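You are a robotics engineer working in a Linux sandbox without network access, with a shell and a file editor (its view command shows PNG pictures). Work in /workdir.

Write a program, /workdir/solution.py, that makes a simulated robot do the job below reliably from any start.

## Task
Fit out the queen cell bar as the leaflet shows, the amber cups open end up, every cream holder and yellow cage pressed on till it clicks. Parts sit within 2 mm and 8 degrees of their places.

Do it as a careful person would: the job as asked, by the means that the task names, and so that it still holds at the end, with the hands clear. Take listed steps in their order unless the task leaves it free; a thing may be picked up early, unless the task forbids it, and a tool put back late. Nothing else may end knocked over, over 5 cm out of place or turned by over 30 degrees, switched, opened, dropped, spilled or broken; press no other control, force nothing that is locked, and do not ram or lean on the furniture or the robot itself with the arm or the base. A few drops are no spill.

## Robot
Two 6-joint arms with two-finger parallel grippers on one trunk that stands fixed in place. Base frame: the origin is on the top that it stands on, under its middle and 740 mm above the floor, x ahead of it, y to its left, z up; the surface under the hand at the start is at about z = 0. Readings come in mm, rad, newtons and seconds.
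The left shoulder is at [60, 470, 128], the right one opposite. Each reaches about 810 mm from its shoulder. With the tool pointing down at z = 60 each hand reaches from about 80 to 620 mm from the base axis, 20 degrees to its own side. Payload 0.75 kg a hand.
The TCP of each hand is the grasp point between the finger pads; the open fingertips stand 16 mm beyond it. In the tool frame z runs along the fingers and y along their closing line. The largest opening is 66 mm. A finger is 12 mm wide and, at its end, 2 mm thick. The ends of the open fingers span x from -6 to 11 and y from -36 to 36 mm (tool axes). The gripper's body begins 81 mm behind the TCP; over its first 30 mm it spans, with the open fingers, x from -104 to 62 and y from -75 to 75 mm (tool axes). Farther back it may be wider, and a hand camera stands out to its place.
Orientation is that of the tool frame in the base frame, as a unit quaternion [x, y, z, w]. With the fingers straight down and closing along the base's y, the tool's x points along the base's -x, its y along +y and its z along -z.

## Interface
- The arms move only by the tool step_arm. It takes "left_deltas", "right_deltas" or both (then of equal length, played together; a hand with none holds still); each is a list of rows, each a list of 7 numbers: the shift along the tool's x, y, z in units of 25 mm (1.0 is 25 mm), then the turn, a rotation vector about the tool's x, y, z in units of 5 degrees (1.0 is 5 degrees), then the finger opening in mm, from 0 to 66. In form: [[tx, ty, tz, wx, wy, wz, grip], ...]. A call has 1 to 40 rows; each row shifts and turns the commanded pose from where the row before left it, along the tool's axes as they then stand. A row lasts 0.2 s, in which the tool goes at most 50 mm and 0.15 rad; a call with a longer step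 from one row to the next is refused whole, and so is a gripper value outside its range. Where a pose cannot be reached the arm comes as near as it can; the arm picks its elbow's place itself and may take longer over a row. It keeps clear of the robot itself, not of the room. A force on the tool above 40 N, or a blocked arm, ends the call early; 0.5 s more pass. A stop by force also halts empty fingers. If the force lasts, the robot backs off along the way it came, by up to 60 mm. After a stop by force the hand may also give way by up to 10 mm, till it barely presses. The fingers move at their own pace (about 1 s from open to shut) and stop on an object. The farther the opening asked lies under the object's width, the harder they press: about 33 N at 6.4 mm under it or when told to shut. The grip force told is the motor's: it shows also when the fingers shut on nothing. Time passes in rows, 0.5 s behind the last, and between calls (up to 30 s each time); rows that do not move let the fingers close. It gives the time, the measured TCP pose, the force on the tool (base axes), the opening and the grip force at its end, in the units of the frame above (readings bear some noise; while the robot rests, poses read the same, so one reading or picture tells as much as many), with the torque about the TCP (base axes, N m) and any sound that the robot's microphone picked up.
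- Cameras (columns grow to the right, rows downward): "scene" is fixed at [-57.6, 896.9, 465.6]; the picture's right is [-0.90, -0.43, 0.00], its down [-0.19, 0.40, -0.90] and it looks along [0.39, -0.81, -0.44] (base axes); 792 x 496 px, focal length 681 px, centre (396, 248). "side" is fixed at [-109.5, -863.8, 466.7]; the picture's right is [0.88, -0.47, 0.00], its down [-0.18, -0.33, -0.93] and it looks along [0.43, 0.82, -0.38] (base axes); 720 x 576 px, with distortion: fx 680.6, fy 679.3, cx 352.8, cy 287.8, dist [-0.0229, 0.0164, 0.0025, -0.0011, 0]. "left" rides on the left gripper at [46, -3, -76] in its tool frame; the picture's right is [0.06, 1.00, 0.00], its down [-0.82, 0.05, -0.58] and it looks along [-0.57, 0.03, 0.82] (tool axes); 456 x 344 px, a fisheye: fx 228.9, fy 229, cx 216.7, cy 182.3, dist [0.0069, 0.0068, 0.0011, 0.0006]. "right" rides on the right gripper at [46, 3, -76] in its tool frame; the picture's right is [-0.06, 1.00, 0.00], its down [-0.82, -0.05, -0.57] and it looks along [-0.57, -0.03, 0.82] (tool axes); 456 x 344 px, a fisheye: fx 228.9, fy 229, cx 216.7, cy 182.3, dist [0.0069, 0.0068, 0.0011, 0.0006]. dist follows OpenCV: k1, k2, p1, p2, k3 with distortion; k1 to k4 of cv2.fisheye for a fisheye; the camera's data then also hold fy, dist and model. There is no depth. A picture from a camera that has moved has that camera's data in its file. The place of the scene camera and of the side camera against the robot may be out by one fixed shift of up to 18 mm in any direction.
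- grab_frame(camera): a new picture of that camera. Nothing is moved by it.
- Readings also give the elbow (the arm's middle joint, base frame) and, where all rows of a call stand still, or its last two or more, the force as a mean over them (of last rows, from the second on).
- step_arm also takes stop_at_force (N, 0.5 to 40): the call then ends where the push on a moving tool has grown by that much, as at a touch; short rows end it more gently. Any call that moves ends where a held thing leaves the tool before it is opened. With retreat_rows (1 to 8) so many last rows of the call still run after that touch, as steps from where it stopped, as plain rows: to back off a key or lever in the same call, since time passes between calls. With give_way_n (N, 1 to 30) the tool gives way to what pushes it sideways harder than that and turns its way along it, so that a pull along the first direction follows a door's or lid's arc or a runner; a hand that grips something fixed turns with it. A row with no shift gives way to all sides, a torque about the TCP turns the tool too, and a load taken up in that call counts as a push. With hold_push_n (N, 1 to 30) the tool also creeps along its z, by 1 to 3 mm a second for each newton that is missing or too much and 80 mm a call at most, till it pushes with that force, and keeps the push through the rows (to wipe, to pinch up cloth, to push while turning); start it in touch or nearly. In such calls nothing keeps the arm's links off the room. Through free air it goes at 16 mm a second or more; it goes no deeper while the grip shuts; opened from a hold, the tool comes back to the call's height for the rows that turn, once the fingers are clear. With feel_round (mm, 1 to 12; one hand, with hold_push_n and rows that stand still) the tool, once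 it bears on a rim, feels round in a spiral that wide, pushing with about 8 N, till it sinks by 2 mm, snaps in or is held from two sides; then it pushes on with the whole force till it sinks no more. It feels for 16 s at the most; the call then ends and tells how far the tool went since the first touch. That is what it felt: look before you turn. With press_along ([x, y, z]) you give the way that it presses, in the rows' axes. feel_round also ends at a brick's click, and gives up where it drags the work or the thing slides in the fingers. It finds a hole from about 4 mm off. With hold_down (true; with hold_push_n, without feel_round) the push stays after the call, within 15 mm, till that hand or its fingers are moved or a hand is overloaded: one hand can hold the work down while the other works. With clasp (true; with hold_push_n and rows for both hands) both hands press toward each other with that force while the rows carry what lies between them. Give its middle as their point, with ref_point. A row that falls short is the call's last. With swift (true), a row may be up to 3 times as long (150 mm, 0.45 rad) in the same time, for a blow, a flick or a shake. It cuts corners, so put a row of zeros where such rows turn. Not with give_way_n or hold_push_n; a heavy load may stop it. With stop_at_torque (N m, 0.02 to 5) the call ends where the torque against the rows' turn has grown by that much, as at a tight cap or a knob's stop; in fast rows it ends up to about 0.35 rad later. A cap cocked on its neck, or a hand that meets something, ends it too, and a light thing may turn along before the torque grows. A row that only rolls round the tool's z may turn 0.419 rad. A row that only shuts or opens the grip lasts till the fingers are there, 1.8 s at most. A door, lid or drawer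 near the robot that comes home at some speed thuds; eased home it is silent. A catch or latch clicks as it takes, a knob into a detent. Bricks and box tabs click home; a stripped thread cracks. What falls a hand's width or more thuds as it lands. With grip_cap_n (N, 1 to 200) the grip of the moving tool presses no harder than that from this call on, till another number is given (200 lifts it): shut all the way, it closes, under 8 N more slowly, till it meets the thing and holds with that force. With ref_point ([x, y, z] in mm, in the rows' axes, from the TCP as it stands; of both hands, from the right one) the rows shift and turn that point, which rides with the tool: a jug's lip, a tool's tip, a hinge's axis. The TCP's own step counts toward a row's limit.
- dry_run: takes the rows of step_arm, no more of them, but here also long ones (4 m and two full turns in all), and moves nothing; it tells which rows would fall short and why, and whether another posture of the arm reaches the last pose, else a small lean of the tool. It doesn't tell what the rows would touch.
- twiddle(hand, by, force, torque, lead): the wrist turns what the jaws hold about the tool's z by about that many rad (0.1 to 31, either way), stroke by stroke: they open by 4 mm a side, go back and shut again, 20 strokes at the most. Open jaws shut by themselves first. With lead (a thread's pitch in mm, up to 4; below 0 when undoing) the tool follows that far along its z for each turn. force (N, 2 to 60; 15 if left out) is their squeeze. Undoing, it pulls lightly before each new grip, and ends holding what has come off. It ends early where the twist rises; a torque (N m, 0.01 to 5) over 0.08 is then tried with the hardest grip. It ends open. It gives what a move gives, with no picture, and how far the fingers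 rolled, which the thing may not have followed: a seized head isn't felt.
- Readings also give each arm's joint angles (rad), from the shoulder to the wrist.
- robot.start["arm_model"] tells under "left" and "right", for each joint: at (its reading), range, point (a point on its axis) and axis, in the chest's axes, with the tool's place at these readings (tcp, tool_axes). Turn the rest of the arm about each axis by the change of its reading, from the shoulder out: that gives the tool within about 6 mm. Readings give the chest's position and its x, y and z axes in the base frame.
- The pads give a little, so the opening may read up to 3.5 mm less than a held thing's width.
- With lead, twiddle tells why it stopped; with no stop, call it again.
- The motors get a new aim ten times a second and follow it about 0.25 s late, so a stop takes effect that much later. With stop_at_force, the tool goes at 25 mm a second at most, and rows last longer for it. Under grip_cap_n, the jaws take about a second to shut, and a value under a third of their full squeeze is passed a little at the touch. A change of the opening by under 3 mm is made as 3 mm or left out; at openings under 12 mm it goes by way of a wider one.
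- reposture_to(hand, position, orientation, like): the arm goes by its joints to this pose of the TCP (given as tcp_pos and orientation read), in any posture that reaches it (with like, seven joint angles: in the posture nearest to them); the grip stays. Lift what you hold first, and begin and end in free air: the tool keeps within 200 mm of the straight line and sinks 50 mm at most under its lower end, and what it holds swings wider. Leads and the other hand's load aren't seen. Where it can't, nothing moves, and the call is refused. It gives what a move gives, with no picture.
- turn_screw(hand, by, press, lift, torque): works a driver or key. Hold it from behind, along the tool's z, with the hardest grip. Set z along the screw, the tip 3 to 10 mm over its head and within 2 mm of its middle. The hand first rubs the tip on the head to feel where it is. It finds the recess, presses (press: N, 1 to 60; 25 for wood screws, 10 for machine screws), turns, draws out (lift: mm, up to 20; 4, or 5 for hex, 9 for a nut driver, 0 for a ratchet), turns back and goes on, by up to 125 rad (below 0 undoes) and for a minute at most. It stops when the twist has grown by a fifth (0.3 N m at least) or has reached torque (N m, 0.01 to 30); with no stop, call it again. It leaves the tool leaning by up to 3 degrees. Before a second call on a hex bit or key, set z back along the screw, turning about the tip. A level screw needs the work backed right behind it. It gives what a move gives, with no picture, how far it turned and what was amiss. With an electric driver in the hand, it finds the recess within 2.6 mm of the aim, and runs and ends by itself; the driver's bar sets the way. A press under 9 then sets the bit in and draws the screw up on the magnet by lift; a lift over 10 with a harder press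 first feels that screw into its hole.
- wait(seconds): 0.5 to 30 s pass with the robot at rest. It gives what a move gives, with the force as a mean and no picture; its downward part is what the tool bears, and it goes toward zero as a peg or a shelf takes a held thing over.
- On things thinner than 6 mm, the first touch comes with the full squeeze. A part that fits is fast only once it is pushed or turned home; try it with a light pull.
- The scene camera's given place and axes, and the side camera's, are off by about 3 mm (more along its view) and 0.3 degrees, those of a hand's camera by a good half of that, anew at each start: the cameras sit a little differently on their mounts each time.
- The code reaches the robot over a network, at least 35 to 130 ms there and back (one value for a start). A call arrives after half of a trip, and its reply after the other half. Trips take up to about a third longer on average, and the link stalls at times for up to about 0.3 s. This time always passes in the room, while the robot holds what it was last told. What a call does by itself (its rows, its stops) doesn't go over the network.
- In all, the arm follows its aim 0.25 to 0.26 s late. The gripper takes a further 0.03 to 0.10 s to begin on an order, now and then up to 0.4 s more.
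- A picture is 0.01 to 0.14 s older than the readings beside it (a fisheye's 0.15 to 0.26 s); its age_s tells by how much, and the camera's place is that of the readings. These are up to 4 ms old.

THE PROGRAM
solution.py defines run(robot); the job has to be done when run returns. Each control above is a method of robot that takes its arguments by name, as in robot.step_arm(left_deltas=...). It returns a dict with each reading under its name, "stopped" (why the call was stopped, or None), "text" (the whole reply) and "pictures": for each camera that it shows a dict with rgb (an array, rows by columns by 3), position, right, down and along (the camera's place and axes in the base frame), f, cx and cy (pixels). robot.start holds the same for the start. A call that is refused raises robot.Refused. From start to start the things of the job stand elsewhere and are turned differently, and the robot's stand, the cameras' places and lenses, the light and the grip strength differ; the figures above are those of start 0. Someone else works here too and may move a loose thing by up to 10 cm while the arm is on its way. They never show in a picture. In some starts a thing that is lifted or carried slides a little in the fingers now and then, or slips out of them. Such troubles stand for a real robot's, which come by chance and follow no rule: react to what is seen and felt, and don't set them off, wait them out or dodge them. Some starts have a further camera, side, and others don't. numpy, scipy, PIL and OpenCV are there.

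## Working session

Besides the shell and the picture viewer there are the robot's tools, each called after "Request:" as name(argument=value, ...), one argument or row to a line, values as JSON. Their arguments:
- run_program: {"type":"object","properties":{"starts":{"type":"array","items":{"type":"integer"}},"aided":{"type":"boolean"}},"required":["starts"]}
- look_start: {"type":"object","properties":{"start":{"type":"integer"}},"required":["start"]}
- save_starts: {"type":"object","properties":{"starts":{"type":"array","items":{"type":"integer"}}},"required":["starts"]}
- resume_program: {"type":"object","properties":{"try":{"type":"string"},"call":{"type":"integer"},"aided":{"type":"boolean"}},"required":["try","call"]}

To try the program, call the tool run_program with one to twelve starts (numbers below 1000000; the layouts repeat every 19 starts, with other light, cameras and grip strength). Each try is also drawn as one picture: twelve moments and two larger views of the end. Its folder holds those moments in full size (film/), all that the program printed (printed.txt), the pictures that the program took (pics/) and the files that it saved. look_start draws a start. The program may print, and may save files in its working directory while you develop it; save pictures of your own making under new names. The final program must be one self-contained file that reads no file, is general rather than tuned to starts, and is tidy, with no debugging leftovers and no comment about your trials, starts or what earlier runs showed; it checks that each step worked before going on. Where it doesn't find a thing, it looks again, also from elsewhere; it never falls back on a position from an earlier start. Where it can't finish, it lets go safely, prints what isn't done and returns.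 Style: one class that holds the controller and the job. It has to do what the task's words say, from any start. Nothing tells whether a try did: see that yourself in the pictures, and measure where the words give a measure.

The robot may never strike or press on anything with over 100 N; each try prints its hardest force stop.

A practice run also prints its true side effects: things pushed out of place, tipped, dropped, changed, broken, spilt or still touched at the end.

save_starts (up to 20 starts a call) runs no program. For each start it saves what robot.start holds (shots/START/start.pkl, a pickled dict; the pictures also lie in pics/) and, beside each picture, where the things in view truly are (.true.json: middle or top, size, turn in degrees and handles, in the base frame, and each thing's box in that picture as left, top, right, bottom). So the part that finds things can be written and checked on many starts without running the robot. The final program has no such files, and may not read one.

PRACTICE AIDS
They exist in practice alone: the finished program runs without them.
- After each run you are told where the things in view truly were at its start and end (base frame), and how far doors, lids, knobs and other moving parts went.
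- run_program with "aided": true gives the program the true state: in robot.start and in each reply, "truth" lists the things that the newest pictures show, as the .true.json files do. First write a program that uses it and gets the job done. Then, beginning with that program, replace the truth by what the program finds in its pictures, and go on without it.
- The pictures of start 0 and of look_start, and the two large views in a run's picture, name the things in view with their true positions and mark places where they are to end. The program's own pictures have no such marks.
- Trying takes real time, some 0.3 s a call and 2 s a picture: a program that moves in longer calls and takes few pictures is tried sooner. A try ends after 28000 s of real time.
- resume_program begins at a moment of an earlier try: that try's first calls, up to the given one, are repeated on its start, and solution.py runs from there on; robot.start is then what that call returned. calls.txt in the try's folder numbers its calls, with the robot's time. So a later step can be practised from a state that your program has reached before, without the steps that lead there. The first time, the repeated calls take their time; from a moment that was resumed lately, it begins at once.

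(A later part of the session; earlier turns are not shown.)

```bash
cd /workdir && cat src/80*.py src/90*.py
```

```text
    # ------------------------------------------------------------------ handling a part

    def examine(self, part, arms):
        """Measures a part from close by: from above, then aslant till it is plain which way it lies."""
        shape, views, fit = SHAPES[part.kind], [], part
        fitted = [self.seat(socket, part.kind) + rim_points(UP, shape.radius, shape.half)
                  for socket in self.sockets if part.kind in socket.stack and apart(self.seat(socket), part.centre) < 80]

        def cost(stance):
            if not views:
                return stance.cost + 0.05 * stance.distance + 0.02 * abs(stance.pitch) + stance.arm.parked
            spread = min(angle_between(stance.sight, fit.centre - view.eye) for view in views)
            return (stance.cost + 0.05 * stance.distance + 0.3 * abs(spread - 42)
                    - 12 * abs(stance.sight[:2] @ fit.axis[:2])
                    + 30 * hidden(fit.centre[None], fit.centre - stance.sight * stance.distance, screens)[0])

        screens = self.obstacles(part)
        screens = screens[[distances(part.centre[None], each[None])[0] > 3 for each in screens]]
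        for _ in range(5):
            stances = self.vantages(arms, fit.centre, (150, 180, 230), (-15, -30, -45, 25) if views else (0, -20, 15, -40))
            if not stances:
                raise Setback(f"a {part.kind} cannot be looked at")
            stance = min(stances, key=cost)
            arms, stance.arm.grip = [stance.arm], 66.0
            self.travel(stance.arm, stance.q)
            views.append(self.without(self.look(stance.arm), fitted))
            if len(views) == 1:
                fit = self.spot_part(views[0], part)
                continue
            fit = self.identify(views, fit)
            if fit.score < 0 or (fit.score > shape.least and fit.lead > 40 + 0.04 * fit.score):
                break
        if fit.score < shape.least:
            self.parts = [each for each in self.parts if each is not part]
            raise Setback(f"no {part.kind} is where one seemed to be")
        self.put_to_rest(fit)
        vars(fit).update(promise=1.0, doubt=1.0, known=True, seen_by=arms[0])
        body = box(fit.centre, frame_of(fit.axis), [shape.radius, shape.radius, shape.half])[None]
        others = [each for each in self.parts if distances(each.centre[None], body)[0] > 4]
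        if len(others) == len(self.parts) or part.doubt > 10:
            others = [each for each in others if each is not part]
        self.parts = others + [fit]
        return fit

    def refit(self, view, kind, centre, axis, ways, slides=((0, 0, 0),)):
        """Fits a part anew in one picture; it may have shifted a little, or slid, since it was measured."""
        matches = [(*self.seek_part(view, kind, centre + slide, [axis], 6)[0], slide) for slide in np.array(slides)]
        _, match, _, slide = max(matches, key=lambda match: match[0] - match[3] @ match[3] / 4)
        sight, shifts = unit(centre - view.eye), np.array(ways)[:, :3]
        rates = shifts @ (np.eye(3) - 0.8 * np.outer(sight, sight))
        amounts = np.linalg.solve(rates @ rates.T + 0.25 * np.eye(len(ways)), rates @ (match - centre - 0.8 * sight * (sight @ slide)))
        starts = [amounts, None] if np.linalg.norm(match - centre) > 2 else [amounts]
        return max((self.fit_part([view], kind, centre, axis, ways, start) for start in starts), key=lambda fit: fit.score)

    def holds_something(self, arm):
        return arm.grip == 0 and self.opening(arm) > 4

    def measure_held(self, arm, held, across, along, swing):
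        """Finds how the part sits in the fingers, given how far (mm, rad) it may be from an earlier estimate."""
        view, shape = self.look(arm), SHAPES[held.kind]
        if not self.holds_something(arm):
            raise Setback(f"the {held.kind} slipped out of the fingers")
        place, axes = self.pose(arm, view.q)
        x, y, z = axes.T
        lever = axes @ (held.centre - FINGERTIP + 5 * UP)
        ways = [[*x * across, 0, 0, 0], [*y * 0.5, 0, 0, 0], [*z * along, 0, 0, 0], [*np.cross(y, lever) * swing, *y * swing]]
        guess = held.kind, place + axes @ held.centre, axes @ held.axis
        slides = np.outer(np.arange(-2, 3) * shape.half / 6, z)
        fit = self.refit(view, *guess, ways, slides)
        self.note("swing", arm, angle_between(fit.axis, guess[2]), fit)
        if angle_between(fit.axis, guess[2]) < shape.vague:
            fit = self.refit(view, *guess, ways[:3], slides)
        if fit.score > 0:
            arm.held = Record(kind=held.kind, centre=(fit.centre - place) @ axes, axis=fit.axis @ axes)
        self.note("held", arm, held, fit)
        return view

    def lower(self, arm, place, axes, gap, tip=FINGERTIP):
        """Lines the tool up some way over a pose, then goes straight down to it. Tells how far off it stays."""
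        self.glide(arm, place + gap * UP, axes)
        self.settle(arm, place + gap * UP, axes, tip, 0.7, 2.0, tries=6)
        self.glide(arm, place + UP, axes, step=5)
        error = self.settle(arm, place, axes, tip, 1.0, 0.8, tries=3)
        self.note("lower", arm, error, None)
        return np.linalg.norm(error)

    def rise(self, arm, height):
        """Takes the tool straight up, or up and inward where the arm is too short for that."""
        place, axes = self.pose(arm)
        goals = (place + height * UP + drift * unit((arm.shoulder - place) * [1, 1, 0]) for drift in (0, 10, 25, 50))
        self.glide(arm, next((goal for goal in goals if self.solve(arm, goal, axes) is not None), place))

    def pick(self, part, grasp):
        """Takes hold of a part, after a last look at it from between the fingers."""
        arm, shape = grasp.arm, SHAPES[part.kind]
        arm.grip = grasp.opening
        self.travel(arm, grasp.above)
        ways = [[4, 0, 0, 0, 0, 0], [0, 4, 0, 0, 0, 0], [0, 0, 0, 0, 0, 0.1]]
        fit = self.refit(self.look(arm), part.kind, part.centre + part.lift * UP, part.axis, ways)
        self.note("pregrasp", arm, part, fit)
        if fit.score < 10:
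            part.known = False
            raise Setback(f"the {part.kind} is no longer there")
        swing = about(UP, bearing(fit.axis) - bearing(part.axis) if abs(part.axis[2]) < 0.7 else 0)
        if self.lower(arm, fit.centre + swing @ (grasp.place - part.centre), swing @ grasp.axes, grasp.rise - 16) > 5:
            raise self.snag(arm, grasp.q, f"the fingers cannot get down to the {part.kind}")
        held = self.as_held(fit, *self.pose(arm))
        self.set_grip(arm, 0, grip_cap_n=shape.squeeze)
        if abs(self.opening(arm) - shape.width) > 3.5:
            self.release(arm, grasp.opening, grasp.rise)
            raise self.snag(arm, grasp.q, f"the fingers did not get the {part.kind}")
        self.parts = [each for each in self.parts if each is not part]
        arm.held = held
        self.rise(arm, grasp.rise)
        self.measure_held(arm, held, 2.5, 1.0, 0.05)

    def release(self, arm, opening, height):
        self.set_grip(arm, opening)
        arm.held = None
        self.rise(arm, height)

    def set_down(self, arm, landing, lift):
        """Puts the held part on a spot of the table."""
        self.travel(arm, landing.above)
        self.measure_held(arm, arm.held, 1.5, 1.5, 0.08)
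        place, axes = self.setting_pose(arm.held, landing.target + lift * UP, landing.heading, landing.tilt, False)
        self.lower(arm, place, axes, 8)
        self.parts.append(self.as_set_down(arm.held, *self.pose(arm)))
        self.note("down", arm, arm.held, self.parts[-1])
        self.release(arm, landing.opening, landing.rise)

    def seat_as_seen(self, view, socket, kind):
        """Where a part belongs on a socket, as the picture shows it to the arm that took it."""
        place, axes = self.pose(view.arm, view.q)
        clear = self.without(view, [place + outline_of(view.arm.held) @ axes.T] if view.arm.held else [])
        fit = self.fit_jig(clear, self.jig, (2.0, 0.01), 5)
        self.note("jig", view.arm, view, fit)
        if fit is None:
            return self.seat(socket, kind)
        return view.eye + view.axes @ fit.axes.T @ ([0, socket.y, PLATE_TOP + SHAPES[kind].seat] - fit.eye)

    def line_up(self, arm, landing, held):
        """Brings the held part just over its socket, by sight. Gives the pose that seats it, and the part's foot."""
        shape = SHAPES[held.kind]
        for attempt in range(5):
            view = self.measure_held(arm, held, 0.7, 3.0, 0.05)
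            seat = self.seat_as_seen(view, landing.socket, held.kind)
            place, axes = self.setting_pose(arm.held, seat, landing.heading, 0, True)
            foot = arm.held.centre - shape.half * arm.held.axis
            here, here_axes = self.pose(arm)
            gap = here + here_axes @ foot - place - axes @ foot
            self.note("gap", arm, seat, gap)
            if np.linalg.norm(gap[:2]) < 0.6 and gap[2] < shape.entry + 6 and attempt:
                break
            self.glide(arm, place + (shape.entry + 3.5) * UP, axes, step=5)
            self.settle(arm, place + (shape.entry + 3.5) * UP, axes, foot)
        return place, axes, foot

    def press(self, arm, place, axes, foot):
        """Pushes straight down, harder step by step, till the part clicks."""
        bias, goal, clicks = arm.bias.copy(), place + axes @ foot, self.clicks
        for push in range(0, HARDEST_PUSH + 1, 3):
            clicked = self.clicks > clicks
            here, here_axes, points, joint_axes = self.chain(arm, arm.q + self.joint_errors(arm, arm.q))
            point = here + here_axes @ foot
            q = self.solve(arm, np.r_[goal[:2], point[2] - 1] - axes @ foot, axes)
            if q is None or point[2] < goal[2] - 4 or self.reply[f"{arm.hand}_ft_force"][2] > 31:
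                break
            lead = JOINT_YIELD * (np.cross(joint_axes, point - points) @ UP) * -push / 1000
            play = 0.7 * self.slack(arm, q) * np.clip((q - arm.q) / 1e-3, -1, 1)
            self.send(arm, [q + self.sag(arm, q) + bias + lead + play], rest=2)
            self.note("press", arm, push, self.pose(arm)[0] + self.pose(arm)[1] @ foot - goal)
            if clicked:
                break

    def insert(self, arm, place, axes, foot):
        """Takes the held part down into its seat, then the load off. Tells whether it is home: clicked, but for a cup."""
        self.glide(arm, place + 7.5 * UP, axes, step=2)
        self.settle(arm, place + 7 * UP, axes, foot, 0.5, 1.5, tries=4)
        self.note("press", arm, -1, self.pose(arm)[0] + self.pose(arm)[1] @ foot - place - axes @ foot)
        clicks, bias = self.clicks, arm.bias.copy()
        if arm.held.kind == "cup":
            self.glide(arm, place, axes, step=2)
            error = self.settle(arm, place, axes, foot, 1.5, 1.2, tries=2)
            self.note("press", arm, 0, -error)
            home = error[2] > -3
        else:
            with contextlib.suppress(Setback):
                self.press(arm, place, axes, foot)
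            home = self.clicks > clicks
        self.send(arm, [arm.q + self.sag(arm, arm.q) + bias], rest=1)
        arm.bias = bias
        return home

    def sits(self, view, socket, kind):
        """Tells whether a picture shows a part of this kind upright on a socket."""
        shape, seat = SHAPES[kind], self.seat_as_seen(view, socket, kind)
        ways = np.r_[np.eye(6)[:3], [[*np.cross(way, UP) * 0.3 * shape.half, *way * 0.3] for way in (EX, EY)]]
        fit = self.refit(view, kind, seat, UP, ways)
        sits = fit.score > 0 and angle_between(fit.axis, UP) < 12 and apart(fit.centre, seat) < 4
        self.note("sits", view.arm, sits, (seat, fit))
        return sits

    def confirm(self, socket, view=None):
        """Looks whether the top part of a socket sits right; if not, it counts as a loose part again."""
        kind = socket.stack[-1]
        if view and self.sits(view, socket, kind):
            return
        stances = self.vantages(self.arms.values(), self.seat(socket, kind), (140, 170, 220), (0, -20, 15))
        for _ in range(1 if view else 2):
            if not stances:
                return
            stance = min(stances, key=lambda stance: stance.cost + 0.05 * stance.distance + 3 * stance.arm.parked)
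            self.travel(stance.arm, stance.q)
            if self.sits(self.look(stance.arm), socket, kind):
                return
            stances = [each for each in stances if angle_between(each.sight, stance.sight) > 15]
        print(f"A {kind} does not sit right; it is taken up again.")
        socket.stack.pop()
        self.parts.append(likely_part(kind, self.seat(socket, kind), UP, 2.0, known=True))

    def put_on(self, arm, landing):
        """Fits the held part on its socket."""
        kind = arm.held.kind
        self.travel(arm, landing.above)
        if not self.insert(arm, *self.line_up(arm, landing, arm.held)):
            raise self.snag(arm, landing.q, f"a {kind} does not go home")
        landing.socket.stack.append(kind)
        self.release(arm, landing.opening, APPROACH + SHAPES[kind].half / 2)
        self.confirm(landing.socket, self.look(arm))
        self.note("seated", arm, landing.socket, kind)

    # ------------------------------------------------------------------ the job

    def open_sockets(self, kind):
        return [socket for socket in self.sockets if len(socket.stack) == KINDS.index(kind)]

    def worth(self, part):
        """A part's promise, halved for each setback at its place."""
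        return part.promise / 2 ** sum(miss.kind == part.kind and apart(miss.centre, part.centre) < 20 for miss in self.misses)

    def survey(self, views, margin=2.0, guesses=()):
        """Finds anew what stands on the table: of each kind, as many parts as are still loose."""
        for view in views:
            self.place_view(view)
        self.seek_fixtures(views, margin)
        known = [part for part in self.parts if part.known]
        found = [part for part in self.seek_parts(views) if not any(
            each.kind == part.kind and apart(each.centre, part.centre) < 8 + min(each.centre[2], 34) for each in known)]
        self.parts = []
        for part in sorted([*known, *found, *guesses], key=lambda part: -self.worth(part) - part.known):
            if sum(each.kind == part.kind for each in self.parts) < sum(part.kind not in socket.stack for socket in self.sockets):
                self.parts.append(part)

    def prepare(self, shift):
        """Finds the jig and calibrates both arms on it."""
        self.get_ready()
        views = self.overview(shift)
        self.jig, self.jig_sightings = self.seek_jig(views), []
        if self.jig is None:
            raise Setback("the jig was not found")
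        self.seek_table(views)
        self.survey(views, margin=15.0)
        for arm in reversed(self.arms.values()):
            if not self.calibrate_arm(arm):
                raise Setback(f"the {arm.hand} arm could not be calibrated")
        self.calibrated = True

    def take_stock(self, kind, shift):
        """Checks the cups that stand open, and looks for the loose parts; some may hide on the jig."""
        for socket in self.open_sockets("cage"):
            self.confirm(socket)
        origin, axes = self.jig_frame(self.jig)
        self.survey(self.overview(shift), guesses=[likely_part(kind, origin + axes @ [0, y, PLATE_TOP], UP, 0.06, doubt=25.0)
                                                   for y in range(-125, 126, 50)])

    def move_one(self, part):
        """Takes a part to a socket, or to a spot from which it can get there."""
        arms, sockets = list(self.arms.values()), self.open_sockets(part.kind)
        part = self.examine(part, arms)
        for socket in sockets:
            if part.kind == "cup" and part.axis[2] == 1 and np.linalg.norm(part.centre - self.seat(socket, "cup")) < 5 \
                    and not any(miss.kind == "cup" and apart(miss.centre, part.centre) < 5 for miss in self.misses):
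                self.misses.append(self.parts.pop())
                socket.stack.append(part.kind)
                return self.confirm(socket)
        grasp, landing = self.choose_move(part, sockets, arms)
        if grasp.arm is not part.seen_by:
            part = self.examine(part, [grasp.arm])
            grasp, landing = self.choose_move(part, sockets, [grasp.arm])
        self.note("move", grasp.arm, part, (grasp, landing))
        self.pick(part, grasp)
        if landing.socket:
            return self.put_on(grasp.arm, landing)
        return self.set_down(grasp.arm, landing, part.lift if apart(landing.target, part.centre) < 150 else 0.0)

    def put_aside(self, arm):
        """Sets the held part down on the table, standing or lying as is easiest."""
        part, boxes = self.as_set_down(arm.held, *self.pose(arm)), self.obstacles()
        spots = self.spots(part, self.sockets)
        for tilt in sorted((0, 90, -90, 180), key=lambda tilt: abs(wrap(lean_of(arm.held) - tilt + 10))):
            landing = self.spot_landing(arm, arm.held, tilt, spots, boxes)
            if landing:
                return self.set_down(arm, landing, 0.0)
        raise Setback(f"no spot was found for the {part.kind}")

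    def recover(self):
        """Frees the hands after a setback. A part that has left the fingers is looked for under them."""
        for arm in self.arms.values():
            if arm.parked:
                continue
            if arm.held and not self.holds_something(arm):
                place, axes = self.pose(arm)
                below = (place + axes @ arm.held.centre) * [1, 1, 0]
                if distances(below[None], np.array(self.jig_boxes(JIG_BOXES)))[0] < 10:
                    self.parts.append(likely_part(arm.held.kind, below + (PLATE_TOP + 12) * UP, UP, 2.0, doubt=25.0, known=True))
                arm.held = None
            if not arm.held:
                self.set_grip(arm, max(self.opening(arm), 30))
            if self.pose(arm)[0][2] < 150:
                with contextlib.suppress(Setback):
                    self.rise(arm, 45)
            self.reposture(arm, arm.q)
            if arm.held:
                self.put_aside(arm)

    def work(self):
        """Fits all holders, then all cups, then all cages, looking over the table anew for each kind and after a setback."""
        surveyed, setbacks = None, 0
        for _ in range(MOST_ROUNDS):
            kind, part = next(filter(self.open_sockets, KINDS), None), None
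            if kind is None:
                return
            try:
                shift = OVERVIEW_SHIFTS[setbacks % len(OVERVIEW_SHIFTS)]
                if setbacks:
                    self.recover()
                if not self.calibrated:
                    self.prepare(shift)
                elif surveyed != kind:
                    self.take_stock(kind, shift)
                    surveyed = kind
                else:
                    part = max((part for part in self.parts if part.kind == kind), key=self.worth, default=None)
                    if part is None:
                        raise Setback(f"no {kind} is to be seen")
                    self.move_one(part)
                    setbacks = 0
            except (Setback, self.robot.Refused) as setback:
                print(f"Looking again: {setback}.")
                surveyed, setbacks = None, setbacks + 1
                self.misses += [part] if part else []

    def finish(self):
        """Lets go of what is held, takes the hands clear and tells what is not done."""
        for step in [self.recover] * 3 * any(arm.held or arm.grip == 0 for arm in self.arms.values()) + [
                functools.partial(self.park, arm) for arm in self.arms.values()]:
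            with contextlib.suppress(Setback, self.robot.Refused):
                step()
        for kind in KINDS:
            missing = sum(kind not in socket.stack for socket in self.sockets)
            if missing:
                print(f"Not done: {missing} of the {kind}s could not be fitted.")


def run(robot):
    job = QueenCellBar(robot)
    try:
        job.work()
    finally:
        job.finish()
```

Request:
run_program(
  starts=[0,2,3,9,10,11,12,14,15,16,17,18],
  aided=true,
)

```text
start 0: the program ran to its end; ended at 2028 s after 1346 calls; force stops 0; side effects: none; picture: runs/026_start0/film.png
truly, at the start (base frame, mm): amber cell cup middle [529.0, 314.0, 7.0], turned -157.0 degrees; amber cell cup middle [280.0, 326.0, 12.0], turned -144.0 degrees; amber cell cup middle [267.0, 255.0, 12.0], turned -161.0 degrees; amber cell cup middle [240.0, 212.0, 12.0], turned -100.0 degrees; cream cup holder middle [359.0, 495.0, 8.0], turned -147.0 degrees; yellow roller cage middle [276.0, -359.0, 12.0], turned 105.0 degrees; cream cup holder middle [275.0, 463.0, 8.0], turned -74.0 degrees; yellow roller cage middle [422.0, -8.0, 12.0], turned -56.0 degrees; cream cup holder middle [325.0, 227.0, 13.0], turned 38.0 degrees; yellow roller cage middle [443.0, -408.0, 12.0], turned 53.0 degrees; cream cup holder middle [414.0, -68.0, 8.0], turned 120.0 degrees; yellow roller cage middle [374.0, -464.0, 12.0], turned -100.0 degrees; green parts board middle [283.0, 281.0, 3.0], turned -100.0 degrees; leaflet middle [641.0, 43.0, 133.0], turned -99.0 degrees; peg board middle [360.0, -300.0, 11.0], turned -90.0 degrees
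truly, at the end (base frame, mm): amber cell cup middle [300.0, 25.0, 51.0], turned -107.0 degrees; amber cell cup middle [300.0, -75.0, 51.0], turned 107.0 degrees; amber cell cup middle [300.0, 75.0, 51.0], turned 158.0 degrees; amber cell cup middle [300.0, -25.0, 51.0], turned -143.0 degrees; cream cup holder middle [300.0, -25.0, 42.0], turned 112.0 degrees; yellow roller cage middle [300.0, -25.0, 79.0], turned 177.0 degrees; cream cup holder middle [300.0, 75.0, 42.0], turned 166.0 degrees; yellow roller cage middle [300.0, 75.0, 79.0], turned 167.0 degrees; cream cup holder middle [300.0, 25.0, 42.0], turned -42.0 degrees; yellow roller cage middle [300.0, -75.0, 79.0], turned 179.0 degrees; cream cup holder middle [300.0, -75.0, 42.0], turned -140.0 degrees; yellow roller cage middle [300.0, 25.0, 79.0], turned 161.0 degrees; green parts board middle [283.0, 281.0, 3.0], turned -100.0 degrees; peg board middle [360.0, -300.0, 11.0], turned -90.0 degrees

start 2: the program ran to its end; ended at 2297 s after 1329 calls; force stops 0; side effects: none; picture: runs/026_start2/film.png
truly, at the start (base frame, mm): amber cell cup middle [243.0, 248.0, 12.0], turned -147.0 degrees; amber cell cup middle [220.0, 175.0, 12.0], turned -90.0 degrees; amber cell cup middle [220.0, 125.0, 12.0], turned -90.0 degrees; amber cell cup middle [344.0, -74.0, 7.0], turned -117.0 degrees; cream cup holder middle [115.0, 237.0, 8.0], turned 7.0 degrees; yellow roller cage middle [316.0, -432.0, 12.0], turned 61.0 degrees; cream cup holder middle [280.0, 175.0, 13.0], turned -90.0 degrees; yellow roller cage middle [289.0, -378.0, 12.0], turned -34.0 degrees; cream cup holder middle [265.0, 99.0, 13.0], turned -80.0 degrees; yellow roller cage middle [302.0, -262.0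, 12.0], turned 103.0 degrees; cream cup holder middle [324.0, -26.0, 8.0], turned -86.0 degrees; yellow roller cage middle [299.0, -600.0, 12.0], turned 117.0 degrees; leaflet middle [482.0, -38.0, 133.0], turned -86.0 degrees; green parts board middle [250.0, 150.0, 3.0], turned -90.0 degrees; peg board middle [195.0, -442.0, 11.0], turned -78.0 degrees
truly, at the end (base frame, mm): amber cell cup middle [200.0, -75.0, 51.0], turned 134.0 degrees; amber cell cup middle [200.0, -175.0, 51.0], turned -28.0 degrees; amber cell cup middle [200.0, -225.0, 51.0], turned 133.0 degrees; amber cell cup middle [200.0, -125.0, 51.0], turned -36.0 degrees; cream cup holder middle [200.0, -175.0, 42.0], turned 67.0 degrees; yellow roller cage middle [200.0, -225.0, 79.0], turned 179.0 degrees; cream cup holder middle [200.0, -75.0, 42.0], turned -146.0 degrees; yellow roller cage middle [200.0, -125.0, 79.0], turned -116.0 degrees; cream cup holder middle [200.0, -125.0, 42.0], turned -177.0 degrees; yellow roller cage middle [200.0, -175.0, 79.0], turned -18.0 degrees; cream cup holder middle [200.0, -225.0, 42.0], turned 102.0 degrees; yellow roller cage middle [200.0, -75.0, 79.0], turned 1.0 degrees; peg board middle [195.0, -442.0, 11.0], turned -78.0 degrees; green parts board middle [250.0, 150.0, 3.0], turned -90.0 degrees

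start 3: the program ran to its end; ended at 2077 s after 1272 calls; force stops 0; side effects: none; picture: runs/026_start3/film.png
truly, at the start (base frame, mm): amber cell cup middle [224.0, 326.0, 7.0], turned -167.0 degrees; amber cell cup middle [315.0, 224.0, 12.0], turned -91.0 degrees; amber cell cup middle [314.0, 174.0, 12.0], turned -91.0 degrees; amber cell cup middle [324.0, 72.0, 6.0], turned 4.0 degrees; cream cup holder middle [311.0, 315.0, 11.0], turned -113.0 degrees; yellow roller cage middle [358.0, -349.0, 12.0], turned -112.0 degrees; cream cup holder middle [375.0, 222.0, 13.0], turned -91.0 degrees; yellow roller cage middle [275.0, -518.0, 12.0], turned 56.0 degrees; cream cup holder middle [359.0, 169.0, 13.0], turned -138.0 degrees; yellow roller cage middle [176.0, -352.0, 12.0], turned 7.0 degrees; cream cup holder middle [53.0, 80.0, 8.0], turned 55.0 degrees; yellow roller cage middle [186.0, -224.0, 12.0], turned 10.0 degrees; green parts board middle [345.0, 198.0, 3.0], turned -91.0 degrees; leaflet middle [549.0, 48.0, 133.0], turned -83.0 degrees; peg board middle [308.0, -362.0, 11.0], turned -86.0 degrees
truly, at the end (base frame, mm): amber cell cup middle [200.0, 25.0, 51.0], turned -163.0 degrees; amber cell cup middle [200.0, -125.0, 51.0], turned -53.0 degrees; amber cell cup middle [200.0, -75.0, 51.0], turned -150.0 degrees; amber cell cup middle [200.0, -25.0, 51.0], turned -37.0 degrees; cream cup holder middle [200.0, 25.0, 42.0], turned -159.0 degrees; yellow roller cage middle [200.0, -125.0, 79.0], turned -163.0 degrees; cream cup holder middle [200.0, -75.0, 42.0], turned -151.0 degrees; yellow roller cage middle [200.0, -25.0, 79.0], turned 24.0 degrees; cream cup holder middle [200.0, -25.0, 42.0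], turned 123.0 degrees; yellow roller cage middle [200.0, -75.0, 79.0], turned -48.0 degrees; cream cup holder middle [200.0, -125.0, 42.0], turned 169.0 degrees; yellow roller cage middle [200.0, 25.0, 79.0], turned 13.0 degrees; peg board middle [308.0, -362.0, 11.0], turned -86.0 degrees; green parts board middle [345.0, 198.0, 3.0], turned -91.0 degrees

start 9: the program ran to its end; ended at 2776 s after 1563 calls; force stops 0; side effects: none; picture: runs/026_start9/film.png
truly, at the start (base frame, mm): amber cell cup middle [184.0, 322.0, 12.0], turned 28.0 degrees; amber cell cup middle [170.0, 275.0, 12.0], turned -90.0 degrees; amber cell cup middle [170.0, 225.0, 12.0], turned -90.0 degrees; amber cell cup middle [122.0, 195.0, 6.0], turned 91.0 degrees; cream cup holder middle [312.0, 380.0, 8.0], turned 160.0 degrees; yellow roller cage middle [255.0, -93.0, 12.0], turned 30.0 degrees; cream cup holder middle [204.0, 265.0, 13.0], turned 3.0 degrees; yellow roller cage middle [322.0, -503.0, 12.0], turned 102.0 degrees; cream cup holder middle [312.0, 218.0, 8.0], turned -58.0 degrees; yellow roller cage middle [221.0, -351.0, 12.0], turned 155.0 degrees; cream cup holder middle [223.0, 80.0, 8.0], turned 49.0 degrees; yellow roller cage middle [246.0, -296.0, 12.0], turned -133.0 degrees; leaflet middle [488.0, 38.0, 133.0], turned -97.0 degrees; green parts board middle [200.0, 250.0, 3.0], turned -90.0 degrees; peg board middle [314.0, -323.0, 11.0], turned -87.0 degrees
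truly, at the end (base frame, mm): amber cell cup middle [150.0, -125.0, 51.0], turned -36.0 degrees; amber cell cup middle [150.0, -25.0, 51.0], turned -50.0 degrees; amber cell cup middle [150.0, 25.0, 51.0], turned -78.0 degrees; cream cup holder middle [150.0, -75.0, 42.0], turned 60.0 degrees; yellow roller cage middle [150.0, -75.0, 79.0], turned -138.0 degrees; cream cup holder middle [150.0, 25.0, 42.0], turned 3.0 degrees; yellow roller cage middle [150.0, -25.0, 79.0], turned 127.0 degrees; cream cup holder middle [150.0, -25.0, 42.0], turned -78.0 degrees; yellow roller cage middle [150.0, -125.0, 79.0], turned 164.0 degrees; cream cup holder middle [150.0, -125.0, 42.0], turned 129.0 degrees; yellow roller cage middle [150.0, 25.0, 79.0], turned -38.0 degrees; peg board middle [302.0, -389.0, 11.0], turned -84.0 degrees; green parts board middle [200.0, 250.0, 3.0], turned -90.0 degrees

start 10: the program ran to its end; ended at 2318 s after 1452 calls; force stops 0; side effects: none; picture: runs/026_start10/film.png
truly, at the start (base frame, mm): amber cell cup middle [269.0, 405.0, 12.0], turned -83.0 degrees; amber cell cup middle [275.0, 355.0, 12.0], turned -83.0 degrees; amber cell cup middle [281.0, 305.0, 12.0], turned -83.0 degrees; amber cell cup middle [287.0, 256.0, 12.0], turned -83.0 degrees; cream cup holder middle [241.0, 439.0, 11.0], turned -165.0 degrees; yellow roller cage middle [167.0, -158.0, 12.0], turned 163.0 degrees; cream cup holder middle [153.0, 284.0, 8.0], turned 114.0 degrees; yellow roller cage middle [353.0, -334.0, 12.0], turned 161.0 degrees; cream cup holder middle [341.0, 312.0, 13.0], turned -83.0 degrees; yellow roller cage middle [319.0, -420.0, 12.0], turned 55.0 degrees; cream cup holder middle [59.0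, 83.0, 8.0], turned -132.0 degrees; yellow roller cage middle [323.0, -239.0, 12.0], turned 116.0 degrees; leaflet middle [539.0, 64.0, 133.0], turned -77.0 degrees; green parts board middle [308.0, 334.0, 3.0], turned -83.0 degrees; peg board middle [244.0, -314.0, 11.0], turned -89.0 degrees
truly, at the end (base frame, mm): amber cell cup middle [200.0, -75.0, 51.0], turned -164.0 degrees; amber cell cup middle [200.0, -25.0, 51.0], turned -170.0 degrees; amber cell cup middle [200.0, 75.0, 51.0], turned 179.0 degrees; amber cell cup middle [200.0, 25.0, 51.0], turned 84.0 degrees; cream cup holder middle [200.0, -25.0, 42.0], turned 155.0 degrees; yellow roller cage middle [200.0, 75.0, 79.0], turned 165.0 degrees; cream cup holder middle [200.0, 25.0, 42.0], turned 112.0 degrees; yellow roller cage middle [200.0, -75.0, 79.0], turned -167.0 degrees; cream cup holder middle [200.0, 75.0, 42.0], turned 176.0 degrees; yellow roller cage middle [200.0, -25.0, 79.0], turned -93.0 degrees; cream cup holder middle [200.0, -75.0, 42.0], turned -47.0 degrees; yellow roller cage middle [200.0, 25.0, 79.0], turned 179.0 degrees; green parts board middle [308.0, 334.0, 3.0], turned -83.0 degrees; peg board middle [244.0, -314.0, 11.0], turned -89.0 degrees

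start 11: the program ran to its end; ended at 1894 s after 1165 calls; force stops 0; side effects: none; picture: runs/026_start11/film.png
truly, at the start (base frame, mm): amber cell cup middle [388.0, 207.0, 7.0], turned 121.0 degrees; amber cell cup middle [252.0, 299.0, 12.0], turned -87.0 degrees; amber cell cup middle [254.0, 249.0, 12.0], turned -87.0 degrees; amber cell cup middle [243.0, 209.0, 12.0], turned -146.0 degrees; cream cup holder middle [331.0, 458.0, 8.0], turned 17.0 degrees; yellow roller cage middle [194.0, -310.0, 12.0], turned -106.0 degrees; cream cup holder middle [312.0, 302.0, 13.0], turned -87.0 degrees; yellow roller cage middle [389.0, -161.0, 12.0], turned -127.0 degrees; cream cup holder middle [289.0, 253.0, 13.0], turned -95.0 degrees; yellow roller cage middle [249.0, -419.0, 12.0], turned 126.0 degrees; cream cup holder middle [379.0, 70.0, 8.0], turned -99.0 degrees; yellow roller cage middle [200.0, -210.0, 12.0], turned 146.0 degrees; green parts board middle [283.0, 276.0, 3.0], turned -87.0 degrees; leaflet middle [596.0, -68.0, 133.0], turned -94.0 degrees; peg board middle [310.0, -350.0, 11.0], turned -90.0 degrees
truly, at the end (base frame, mm): amber cell cup middle [250.0, 25.0, 51.0], turned 80.0 degrees; amber cell cup middle [250.0, -75.0, 51.0], turned -150.0 degrees; amber cell cup middle [250.0, -25.0, 51.0], turned -144.0 degrees; amber cell cup middle [250.0, -125.0, 51.0], turned -41.0 degrees; cream cup holder middle [250.0, -125.0, 42.0], turned -23.0 degrees; yellow roller cage middle [250.0, -125.0, 79.0], turned 5.0 degrees; cream cup holder middle [250.0, -75.0, 42.0], turned -124.0 degrees; yellow roller cage middle [250.0, -75.0, 79.0], turned -158.0 degrees; cream cup holder middle [250.0, 25.0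, 42.0], turned -116.0 degrees; yellow roller cage middle [250.0, 25.0, 79.0], turned 180.0 degrees; cream cup holder middle [250.0, -25.0, 42.0], turned -18.0 degrees; yellow roller cage middle [250.0, -25.0, 79.0], turned 102.0 degrees; peg board middle [310.0, -350.0, 11.0], turned -90.0 degrees; green parts board middle [283.0, 276.0, 3.0], turned -87.0 degrees

start 12: the program did not end by itself; ended at 1599 s after 916 calls; force stops 0; side effects: none; picture: runs/026_start12/film.png
truly, at the start (base frame, mm): amber cell cup middle [393.0, 356.0, 7.0], turned -28.0 degrees; amber cell cup middle [182.0, 309.0, 12.0], turned -69.0 degrees; amber cell cup middle [199.0, 262.0, 12.0], turned -69.0 degrees; amber cell cup middle [307.0, 129.0, 7.0], turned 130.0 degrees; cream cup holder middle [364.0, 278.0, 8.0], turned -55.0 degrees; yellow roller cage middle [400.0, -300.0, 12.0], turned -40.0 degrees; cream cup holder middle [316.0, 337.0, 8.0], turned 114.0 degrees; yellow roller cage middle [414.0, -236.0, 12.0], turned -96.0 degrees; cream cup holder middle [255.0, 283.0, 13.0], turned -69.0 degrees; yellow roller cage middle [202.0, -314.0, 12.0], turned -73.0 degrees; cream cup holder middle [328.0, 18.0, 8.0], turned 34.0 degrees; yellow roller cage middle [211.0, -370.0, 12.0], turned 163.0 degrees; leaflet middle [558.0, -50.0, 133.0], turned -91.0 degrees; green parts board middle [219.0, 296.0, 3.0], turned -69.0 degrees; peg board middle [310.0, -350.0, 11.0], turned -90.0 degrees
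truly, at the end (base frame, mm): amber cell cup middle [393.0, 356.0, 7.0], turned -28.0 degrees; amber cell cup middle [182.0, 309.0, 12.0], turned -69.0 degrees; amber cell cup middle [199.0, 262.0, 12.0], turned -69.0 degrees; amber cell cup middle [307.0, 129.0, 7.0], turned 130.0 degrees; cream cup holder middle [364.0, 278.0, 8.0], turned -55.0 degrees; yellow roller cage middle [400.0, -300.0, 12.0], turned -40.0 degrees; cream cup holder middle [250.0, -25.0, 42.0], turned 75.0 degrees; yellow roller cage middle [414.0, -236.0, 12.0], turned -96.0 degrees; cream cup holder middle [250.0, 25.0, 42.0], turned -169.0 degrees; yellow roller cage middle [202.0, -314.0, 12.0], turned -73.0 degrees; cream cup holder middle [250.0, -75.0, 42.0], turned -27.0 degrees; yellow roller cage middle [211.0, -370.0, 12.0], turned 163.0 degrees; green parts board middle [219.0, 296.0, 3.0], turned -69.0 degrees; peg board middle [310.0, -350.0, 11.0], turned -90.0 degrees

start 14: the program ran to its end; ended at 2284 s after 1295 calls; force stops 0; side effects: none; picture: runs/026_start14/film.png
truly, at the start (base frame, mm): amber cell cup middle [265.0, 242.0, 12.0], turned 12.0 degrees; amber cell cup middle [299.0, 198.0, 12.0], turned -179.0 degrees; amber cell cup middle [271.0, 121.0, 12.0], turned -89.0 degrees; amber cell cup middle [168.0, -15.0, 7.0], turned -26.0 degrees; cream cup holder middle [199.0, 157.0, 8.0], turned 12.0 degrees; yellow roller cage middle [222.0, -542.0, 18.0], turned 139.0 degrees; cream cup holder middle [456.0, 128.0, 8.0], turned -172.0 degrees; yellow roller cage middle [235.0, -456.0, 18.0], turned -145.0 degrees; cream cup holder middle [331.0, 122.0, 13.0], turned -89.0 degrees; yellow roller cage middle [189.0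, -373.0, 12.0], turned -97.0 degrees; cream cup holder middle [329.0, -1.0, 8.0], turned -149.0 degrees; yellow roller cage middle [400.0, -446.0, 12.0], turned -17.0 degrees; green parts board middle [301.0, 147.0, 3.0], turned -89.0 degrees; leaflet middle [548.0, -203.0, 133.0], turned -106.0 degrees
truly, at the end (base frame, mm): amber cell cup middle [250.0, -75.0, 51.0], turned -23.0 degrees; amber cell cup middle [250.0, -125.0, 51.0], turned 62.0 degrees; amber cell cup middle [250.0, -225.0, 51.0], turned 10.0 degrees; amber cell cup middle [250.0, -175.0, 51.0], turned 76.0 degrees; cream cup holder middle [250.0, -125.0, 42.0], turned -87.0 degrees; yellow roller cage middle [250.0, -75.0, 79.0], turned -166.0 degrees; cream cup holder middle [250.0, -225.0, 42.0], turned 69.0 degrees; yellow roller cage middle [250.0, -125.0, 79.0], turned 141.0 degrees; cream cup holder middle [250.0, -75.0, 42.0], turned 30.0 degrees; yellow roller cage middle [250.0, -225.0, 79.0], turned 164.0 degrees; cream cup holder middle [250.0, -175.0, 42.0], turned -71.0 degrees; yellow roller cage middle [250.0, -175.0, 79.0], turned 174.0 degrees; peg board middle [282.0, -490.0, 11.0], turned -102.0 degrees; green parts board middle [301.0, 147.0, 3.0], turned -89.0 degrees; leaflet middle [548.0, -203.0, 133.0], turned -106.0 degrees

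start 15: the program ran to its end; ended at 2452 s after 1414 calls; force stops 0; side effects: none; picture: runs/026_start15/film.png
truly, at the start (base frame, mm): amber cell cup middle [197.0, 193.0, 7.0], turned 179.0 degrees; amber cell cup middle [250.0, 209.0, 6.0], turned -98.0 degrees; amber cell cup middle [294.0, 183.0, 12.0], turned -95.0 degrees; amber cell cup middle [441.0, 41.0, 7.0], turned 147.0 degrees; cream cup holder middle [227.0, 330.0, 8.0], turned -68.0 degrees; yellow roller cage middle [316.0, -89.0, 12.0], turned -112.0 degrees; cream cup holder middle [134.0, 198.0, 8.0], turned -137.0 degrees; yellow roller cage middle [246.0, -439.0, 12.0], turned 106.0 degrees; cream cup holder middle [354.0, 178.0, 13.0], turned -95.0 degrees; yellow roller cage middle [393.0, -226.0, 12.0], turned 139.0 degrees; cream cup holder middle [382.0, 11.0, 8.0], turned -77.0 degrees; yellow roller cage middle [280.0, -329.0, 12.0], turned -131.0 degrees; green parts board middle [326.0, 205.0, 3.0], turned -95.0 degrees; leaflet middle [582.0, -10.0, 133.0], turned -89.0 degrees; peg board middle [359.0, -401.0, 11.0], turned -84.0 degrees
truly, at the end (base frame, mm): amber cell cup middle [250.0, -25.0, 51.0], turned -19.0 degrees; amber cell cup middle [250.0, -125.0, 51.0], turned 168.0 degrees; amber cell cup middle [250.0, -75.0, 52.0], turned 69.0 degrees; cream cup holder middle [250.0, -125.0, 42.0], turned -53.0 degrees; yellow roller cage middle [250.0, -25.0, 79.0], turned 163.0 degrees; cream cup holder middle [250.0, -75.0, 42.0], turned -176.0 degrees; yellow roller cage middle [250.0, -75.0, 79.0], turned -137.0 degrees; cream cup holder middle [250.0, -25.0, 42.0], turned -113.0 degrees; yellow roller cage middle [250.0, -175.0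, 79.0], turned 1.0 degrees; cream cup holder middle [250.0, -175.0, 42.0], turned -99.0 degrees; yellow roller cage middle [250.0, -125.0, 79.0], turned -118.0 degrees; peg board middle [359.0, -401.0, 11.0], turned -84.0 degrees; green parts board middle [327.0, 205.0, 3.0], turned -95.0 degrees

start 16: the program did not end by itself; ended at 1791 s after 1099 calls; force stops 0; side effects: none; picture: runs/026_start16/film.png
truly, at the start (base frame, mm): amber cell cup middle [266.0, 296.0, 6.0], turned -99.0 degrees; amber cell cup middle [308.0, 261.0, 12.0], turned -96.0 degrees; amber cell cup middle [304.0, 198.0, 12.0], turned 31.0 degrees; amber cell cup middle [303.0, 127.0, 12.0], turned 0.0 degrees; cream cup holder middle [141.0, 227.0, 8.0], turned 38.0 degrees; yellow roller cage middle [300.0, -243.0, 11.0], turned -11.0 degrees; cream cup holder middle [351.0, 251.0, 13.0], turned 48.0 degrees; yellow roller cage middle [290.0, -605.0, 12.0], turned 82.0 degrees; cream cup holder middle [362.0, 205.0, 13.0], turned -96.0 degrees; yellow roller cage middle [388.0, -246.0, 12.0], turned -44.0 degrees; cream cup holder middle [329.0, 26.0, 8.0], turned 120.0 degrees; yellow roller cage middle [357.0, -178.0, 12.0], turned -76.0 degrees; green parts board middle [335.0, 233.0, 3.0], turned -96.0 degrees; leaflet middle [574.0, -104.0, 133.0], turned -94.0 degrees
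truly, at the end (base frame, mm): amber cell cup middle [250.0, -25.0, 52.0], turned -35.0 degrees; amber cell cup middle [250.0, -125.0, 52.0], turned 144.0 degrees; amber cell cup middle [250.0, -175.0, 51.0], turned -89.0 degrees; amber cell cup middle [250.0, -75.0, 51.0], turned -168.0 degrees; cream cup holder middle [250.0, -175.0, 42.0], turned -61.0 degrees; yellow roller cage middle [300.0, -243.0, 11.0], turned -11.0 degrees; cream cup holder middle [250.0, -75.0, 42.0], turned -92.0 degrees; yellow roller cage middle [290.0, -605.0, 12.0], turned 82.0 degrees; cream cup holder middle [250.0, -25.0, 42.0], turned -177.0 degrees; yellow roller cage middle [388.0, -246.0, 12.0], turned -44.0 degrees; cream cup holder middle [250.0, -125.0, 42.0], turned 60.0 degrees; yellow roller cage middle [357.0, -178.0, 12.0], turned -76.0 degrees; green parts board middle [335.0, 233.0, 3.0], turned -96.0 degrees; peg board middle [225.0, -435.0, 11.0], turned -57.0 degrees

start 17: the program ran to its end; ended at 2393 s after 1460 calls; force stops 0; side effects: none; picture: runs/026_start17/film.png
truly, at the start (base frame, mm): amber cell cup middle [184.0, 281.0, 12.0], turned -32.0 degrees; amber cell cup middle [151.0, 225.0, 12.0], turned -110.0 degrees; amber cell cup middle [131.0, 155.0, 12.0], turned 114.0 degrees; amber cell cup middle [118.0, 131.0, 12.0], turned -110.0 degrees; cream cup holder middle [253.0, 410.0, 8.0], turned -158.0 degrees; yellow roller cage middle [132.0, -300.0, 12.0], turned 85.0 degrees; cream cup holder middle [208.0, 205.0, 13.0], turned -110.0 degrees; yellow roller cage middle [370.0, -413.0, 12.0], turned -73.0 degrees; cream cup holder middle [191.0, 158.0, 13.0], turned -110.0 degrees; yellow roller cage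 middle [202.0, -326.0, 12.0], turned -104.0 degrees; cream cup holder middle [285.0, -132.0, 8.0], turned 174.0 degrees; yellow roller cage middle [262.0, -237.0, 12.0], turned -89.0 degrees; leaflet middle [548.0, -164.0, 133.0], turned -85.0 degrees; green parts board middle [171.0, 192.0, 3.0], turned -110.0 degrees; peg board middle [260.0, -400.0, 11.0], turned -90.0 degrees
truly, at the end (base frame, mm): amber cell cup middle [200.0, -75.0, 52.0], turned -34.0 degrees; amber cell cup middle [200.0, -25.0, 51.0], turned -175.0 degrees; amber cell cup middle [200.0, -125.0, 51.0], turned -179.0 degrees; amber cell cup middle [200.0, -175.0, 51.0], turned -172.0 degrees; cream cup holder middle [200.0, -125.0, 42.0], turned -178.0 degrees; yellow roller cage middle [200.0, -125.0, 79.0], turned 126.0 degrees; cream cup holder middle [200.0, -75.0, 42.0], turned -48.0 degrees; yellow roller cage middle [200.0, -25.0, 79.0], turned 21.0 degrees; cream cup holder middle [200.0, -25.0, 42.0], turned -169.0 degrees; yellow roller cage middle [200.0, -75.0, 79.0], turned -5.0 degrees; cream cup holder middle [200.0, -175.0, 42.0], turned -145.0 degrees; yellow roller cage middle [200.0, -175.0, 79.0], turned -29.0 degrees; peg board middle [260.0, -400.0, 11.0], turned -90.0 degrees; green parts board middle [171.0, 192.0, 3.0], turned -110.0 degrees; leaflet middle [548.0, -164.0, 133.0], turned -85.0 degrees

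start 18: the program ran to its end; ended at 2354 s after 1324 calls; force stops 0; side effects: none; picture: runs/026_start18/film.png
truly, at the start (base frame, mm): amber cell cup middle [210.0, 442.0, 7.0], turned -77.0 degrees; amber cell cup middle [167.0, 271.0, 12.0], turned -102.0 degrees; amber cell cup middle [179.0, 197.0, 12.0], turned 127.0 degrees; amber cell cup middle [318.0, 16.0, 7.0], turned -25.0 degrees; cream cup holder middle [330.0, 308.0, 8.0], turned 87.0 degrees; yellow roller cage middle [449.0, -396.0, 12.0], turned -2.0 degrees; cream cup holder middle [213.0, 315.0, 13.0], turned -63.0 degrees; yellow roller cage middle [443.0, -304.0, 12.0], turned 82.0 degrees; cream cup holder middle [193.0, 156.0, 11.0], turned -17.0 degrees; yellow roller cage middle [282.0, -517.0, 12.0], turned 107.0 degrees; cream cup holder middle [402.0, 92.0, 8.0], turned -46.0 degrees; yellow roller cage middle [209.0, -235.0, 12.0], turned 103.0 degrees; green parts board middle [198.0, 279.0, 3.0], turned -63.0 degrees; leaflet middle [585.0, -20.0, 133.0], turned -95.0 degrees; peg board middle [361.0, -328.0, 11.0], turned -126.0 degrees
truly, at the end (base frame, mm): amber cell cup middle [250.0, -75.0, 51.0], turned 0.0 degrees; amber cell cup middle [250.0, -25.0, 51.0], turned -163.0 degrees; amber cell cup middle [250.0, 25.0, 51.0], turned 37.0 degrees; amber cell cup middle [250.0, -125.0, 51.0], turned -76.0 degrees; cream cup holder middle [250.0, -75.0, 42.0], turned 47.0 degrees; yellow roller cage middle [250.0, -25.0, 79.0], turned 60.0 degrees; cream cup holder middle [250.0, 25.0, 42.0], turned -142.0 degrees; yellow roller cage middle [250.0, -75.0, 79.0], turned 144.0 degrees; cream cup holder middle [250.0, -125.0, 42.0],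 turned 57.0 degrees; yellow roller cage middle [250.0, 25.0, 79.0], turned -120.0 degrees; cream cup holder middle [250.0, -25.0, 42.0], turned -146.0 degrees; yellow roller cage middle [250.0, -125.0, 79.0], turned -161.0 degrees; peg board middle [361.0, -328.0, 11.0], turned -126.0 degrees; green parts board middle [198.0, 279.0, 3.0], turned -63.0 degrees
```

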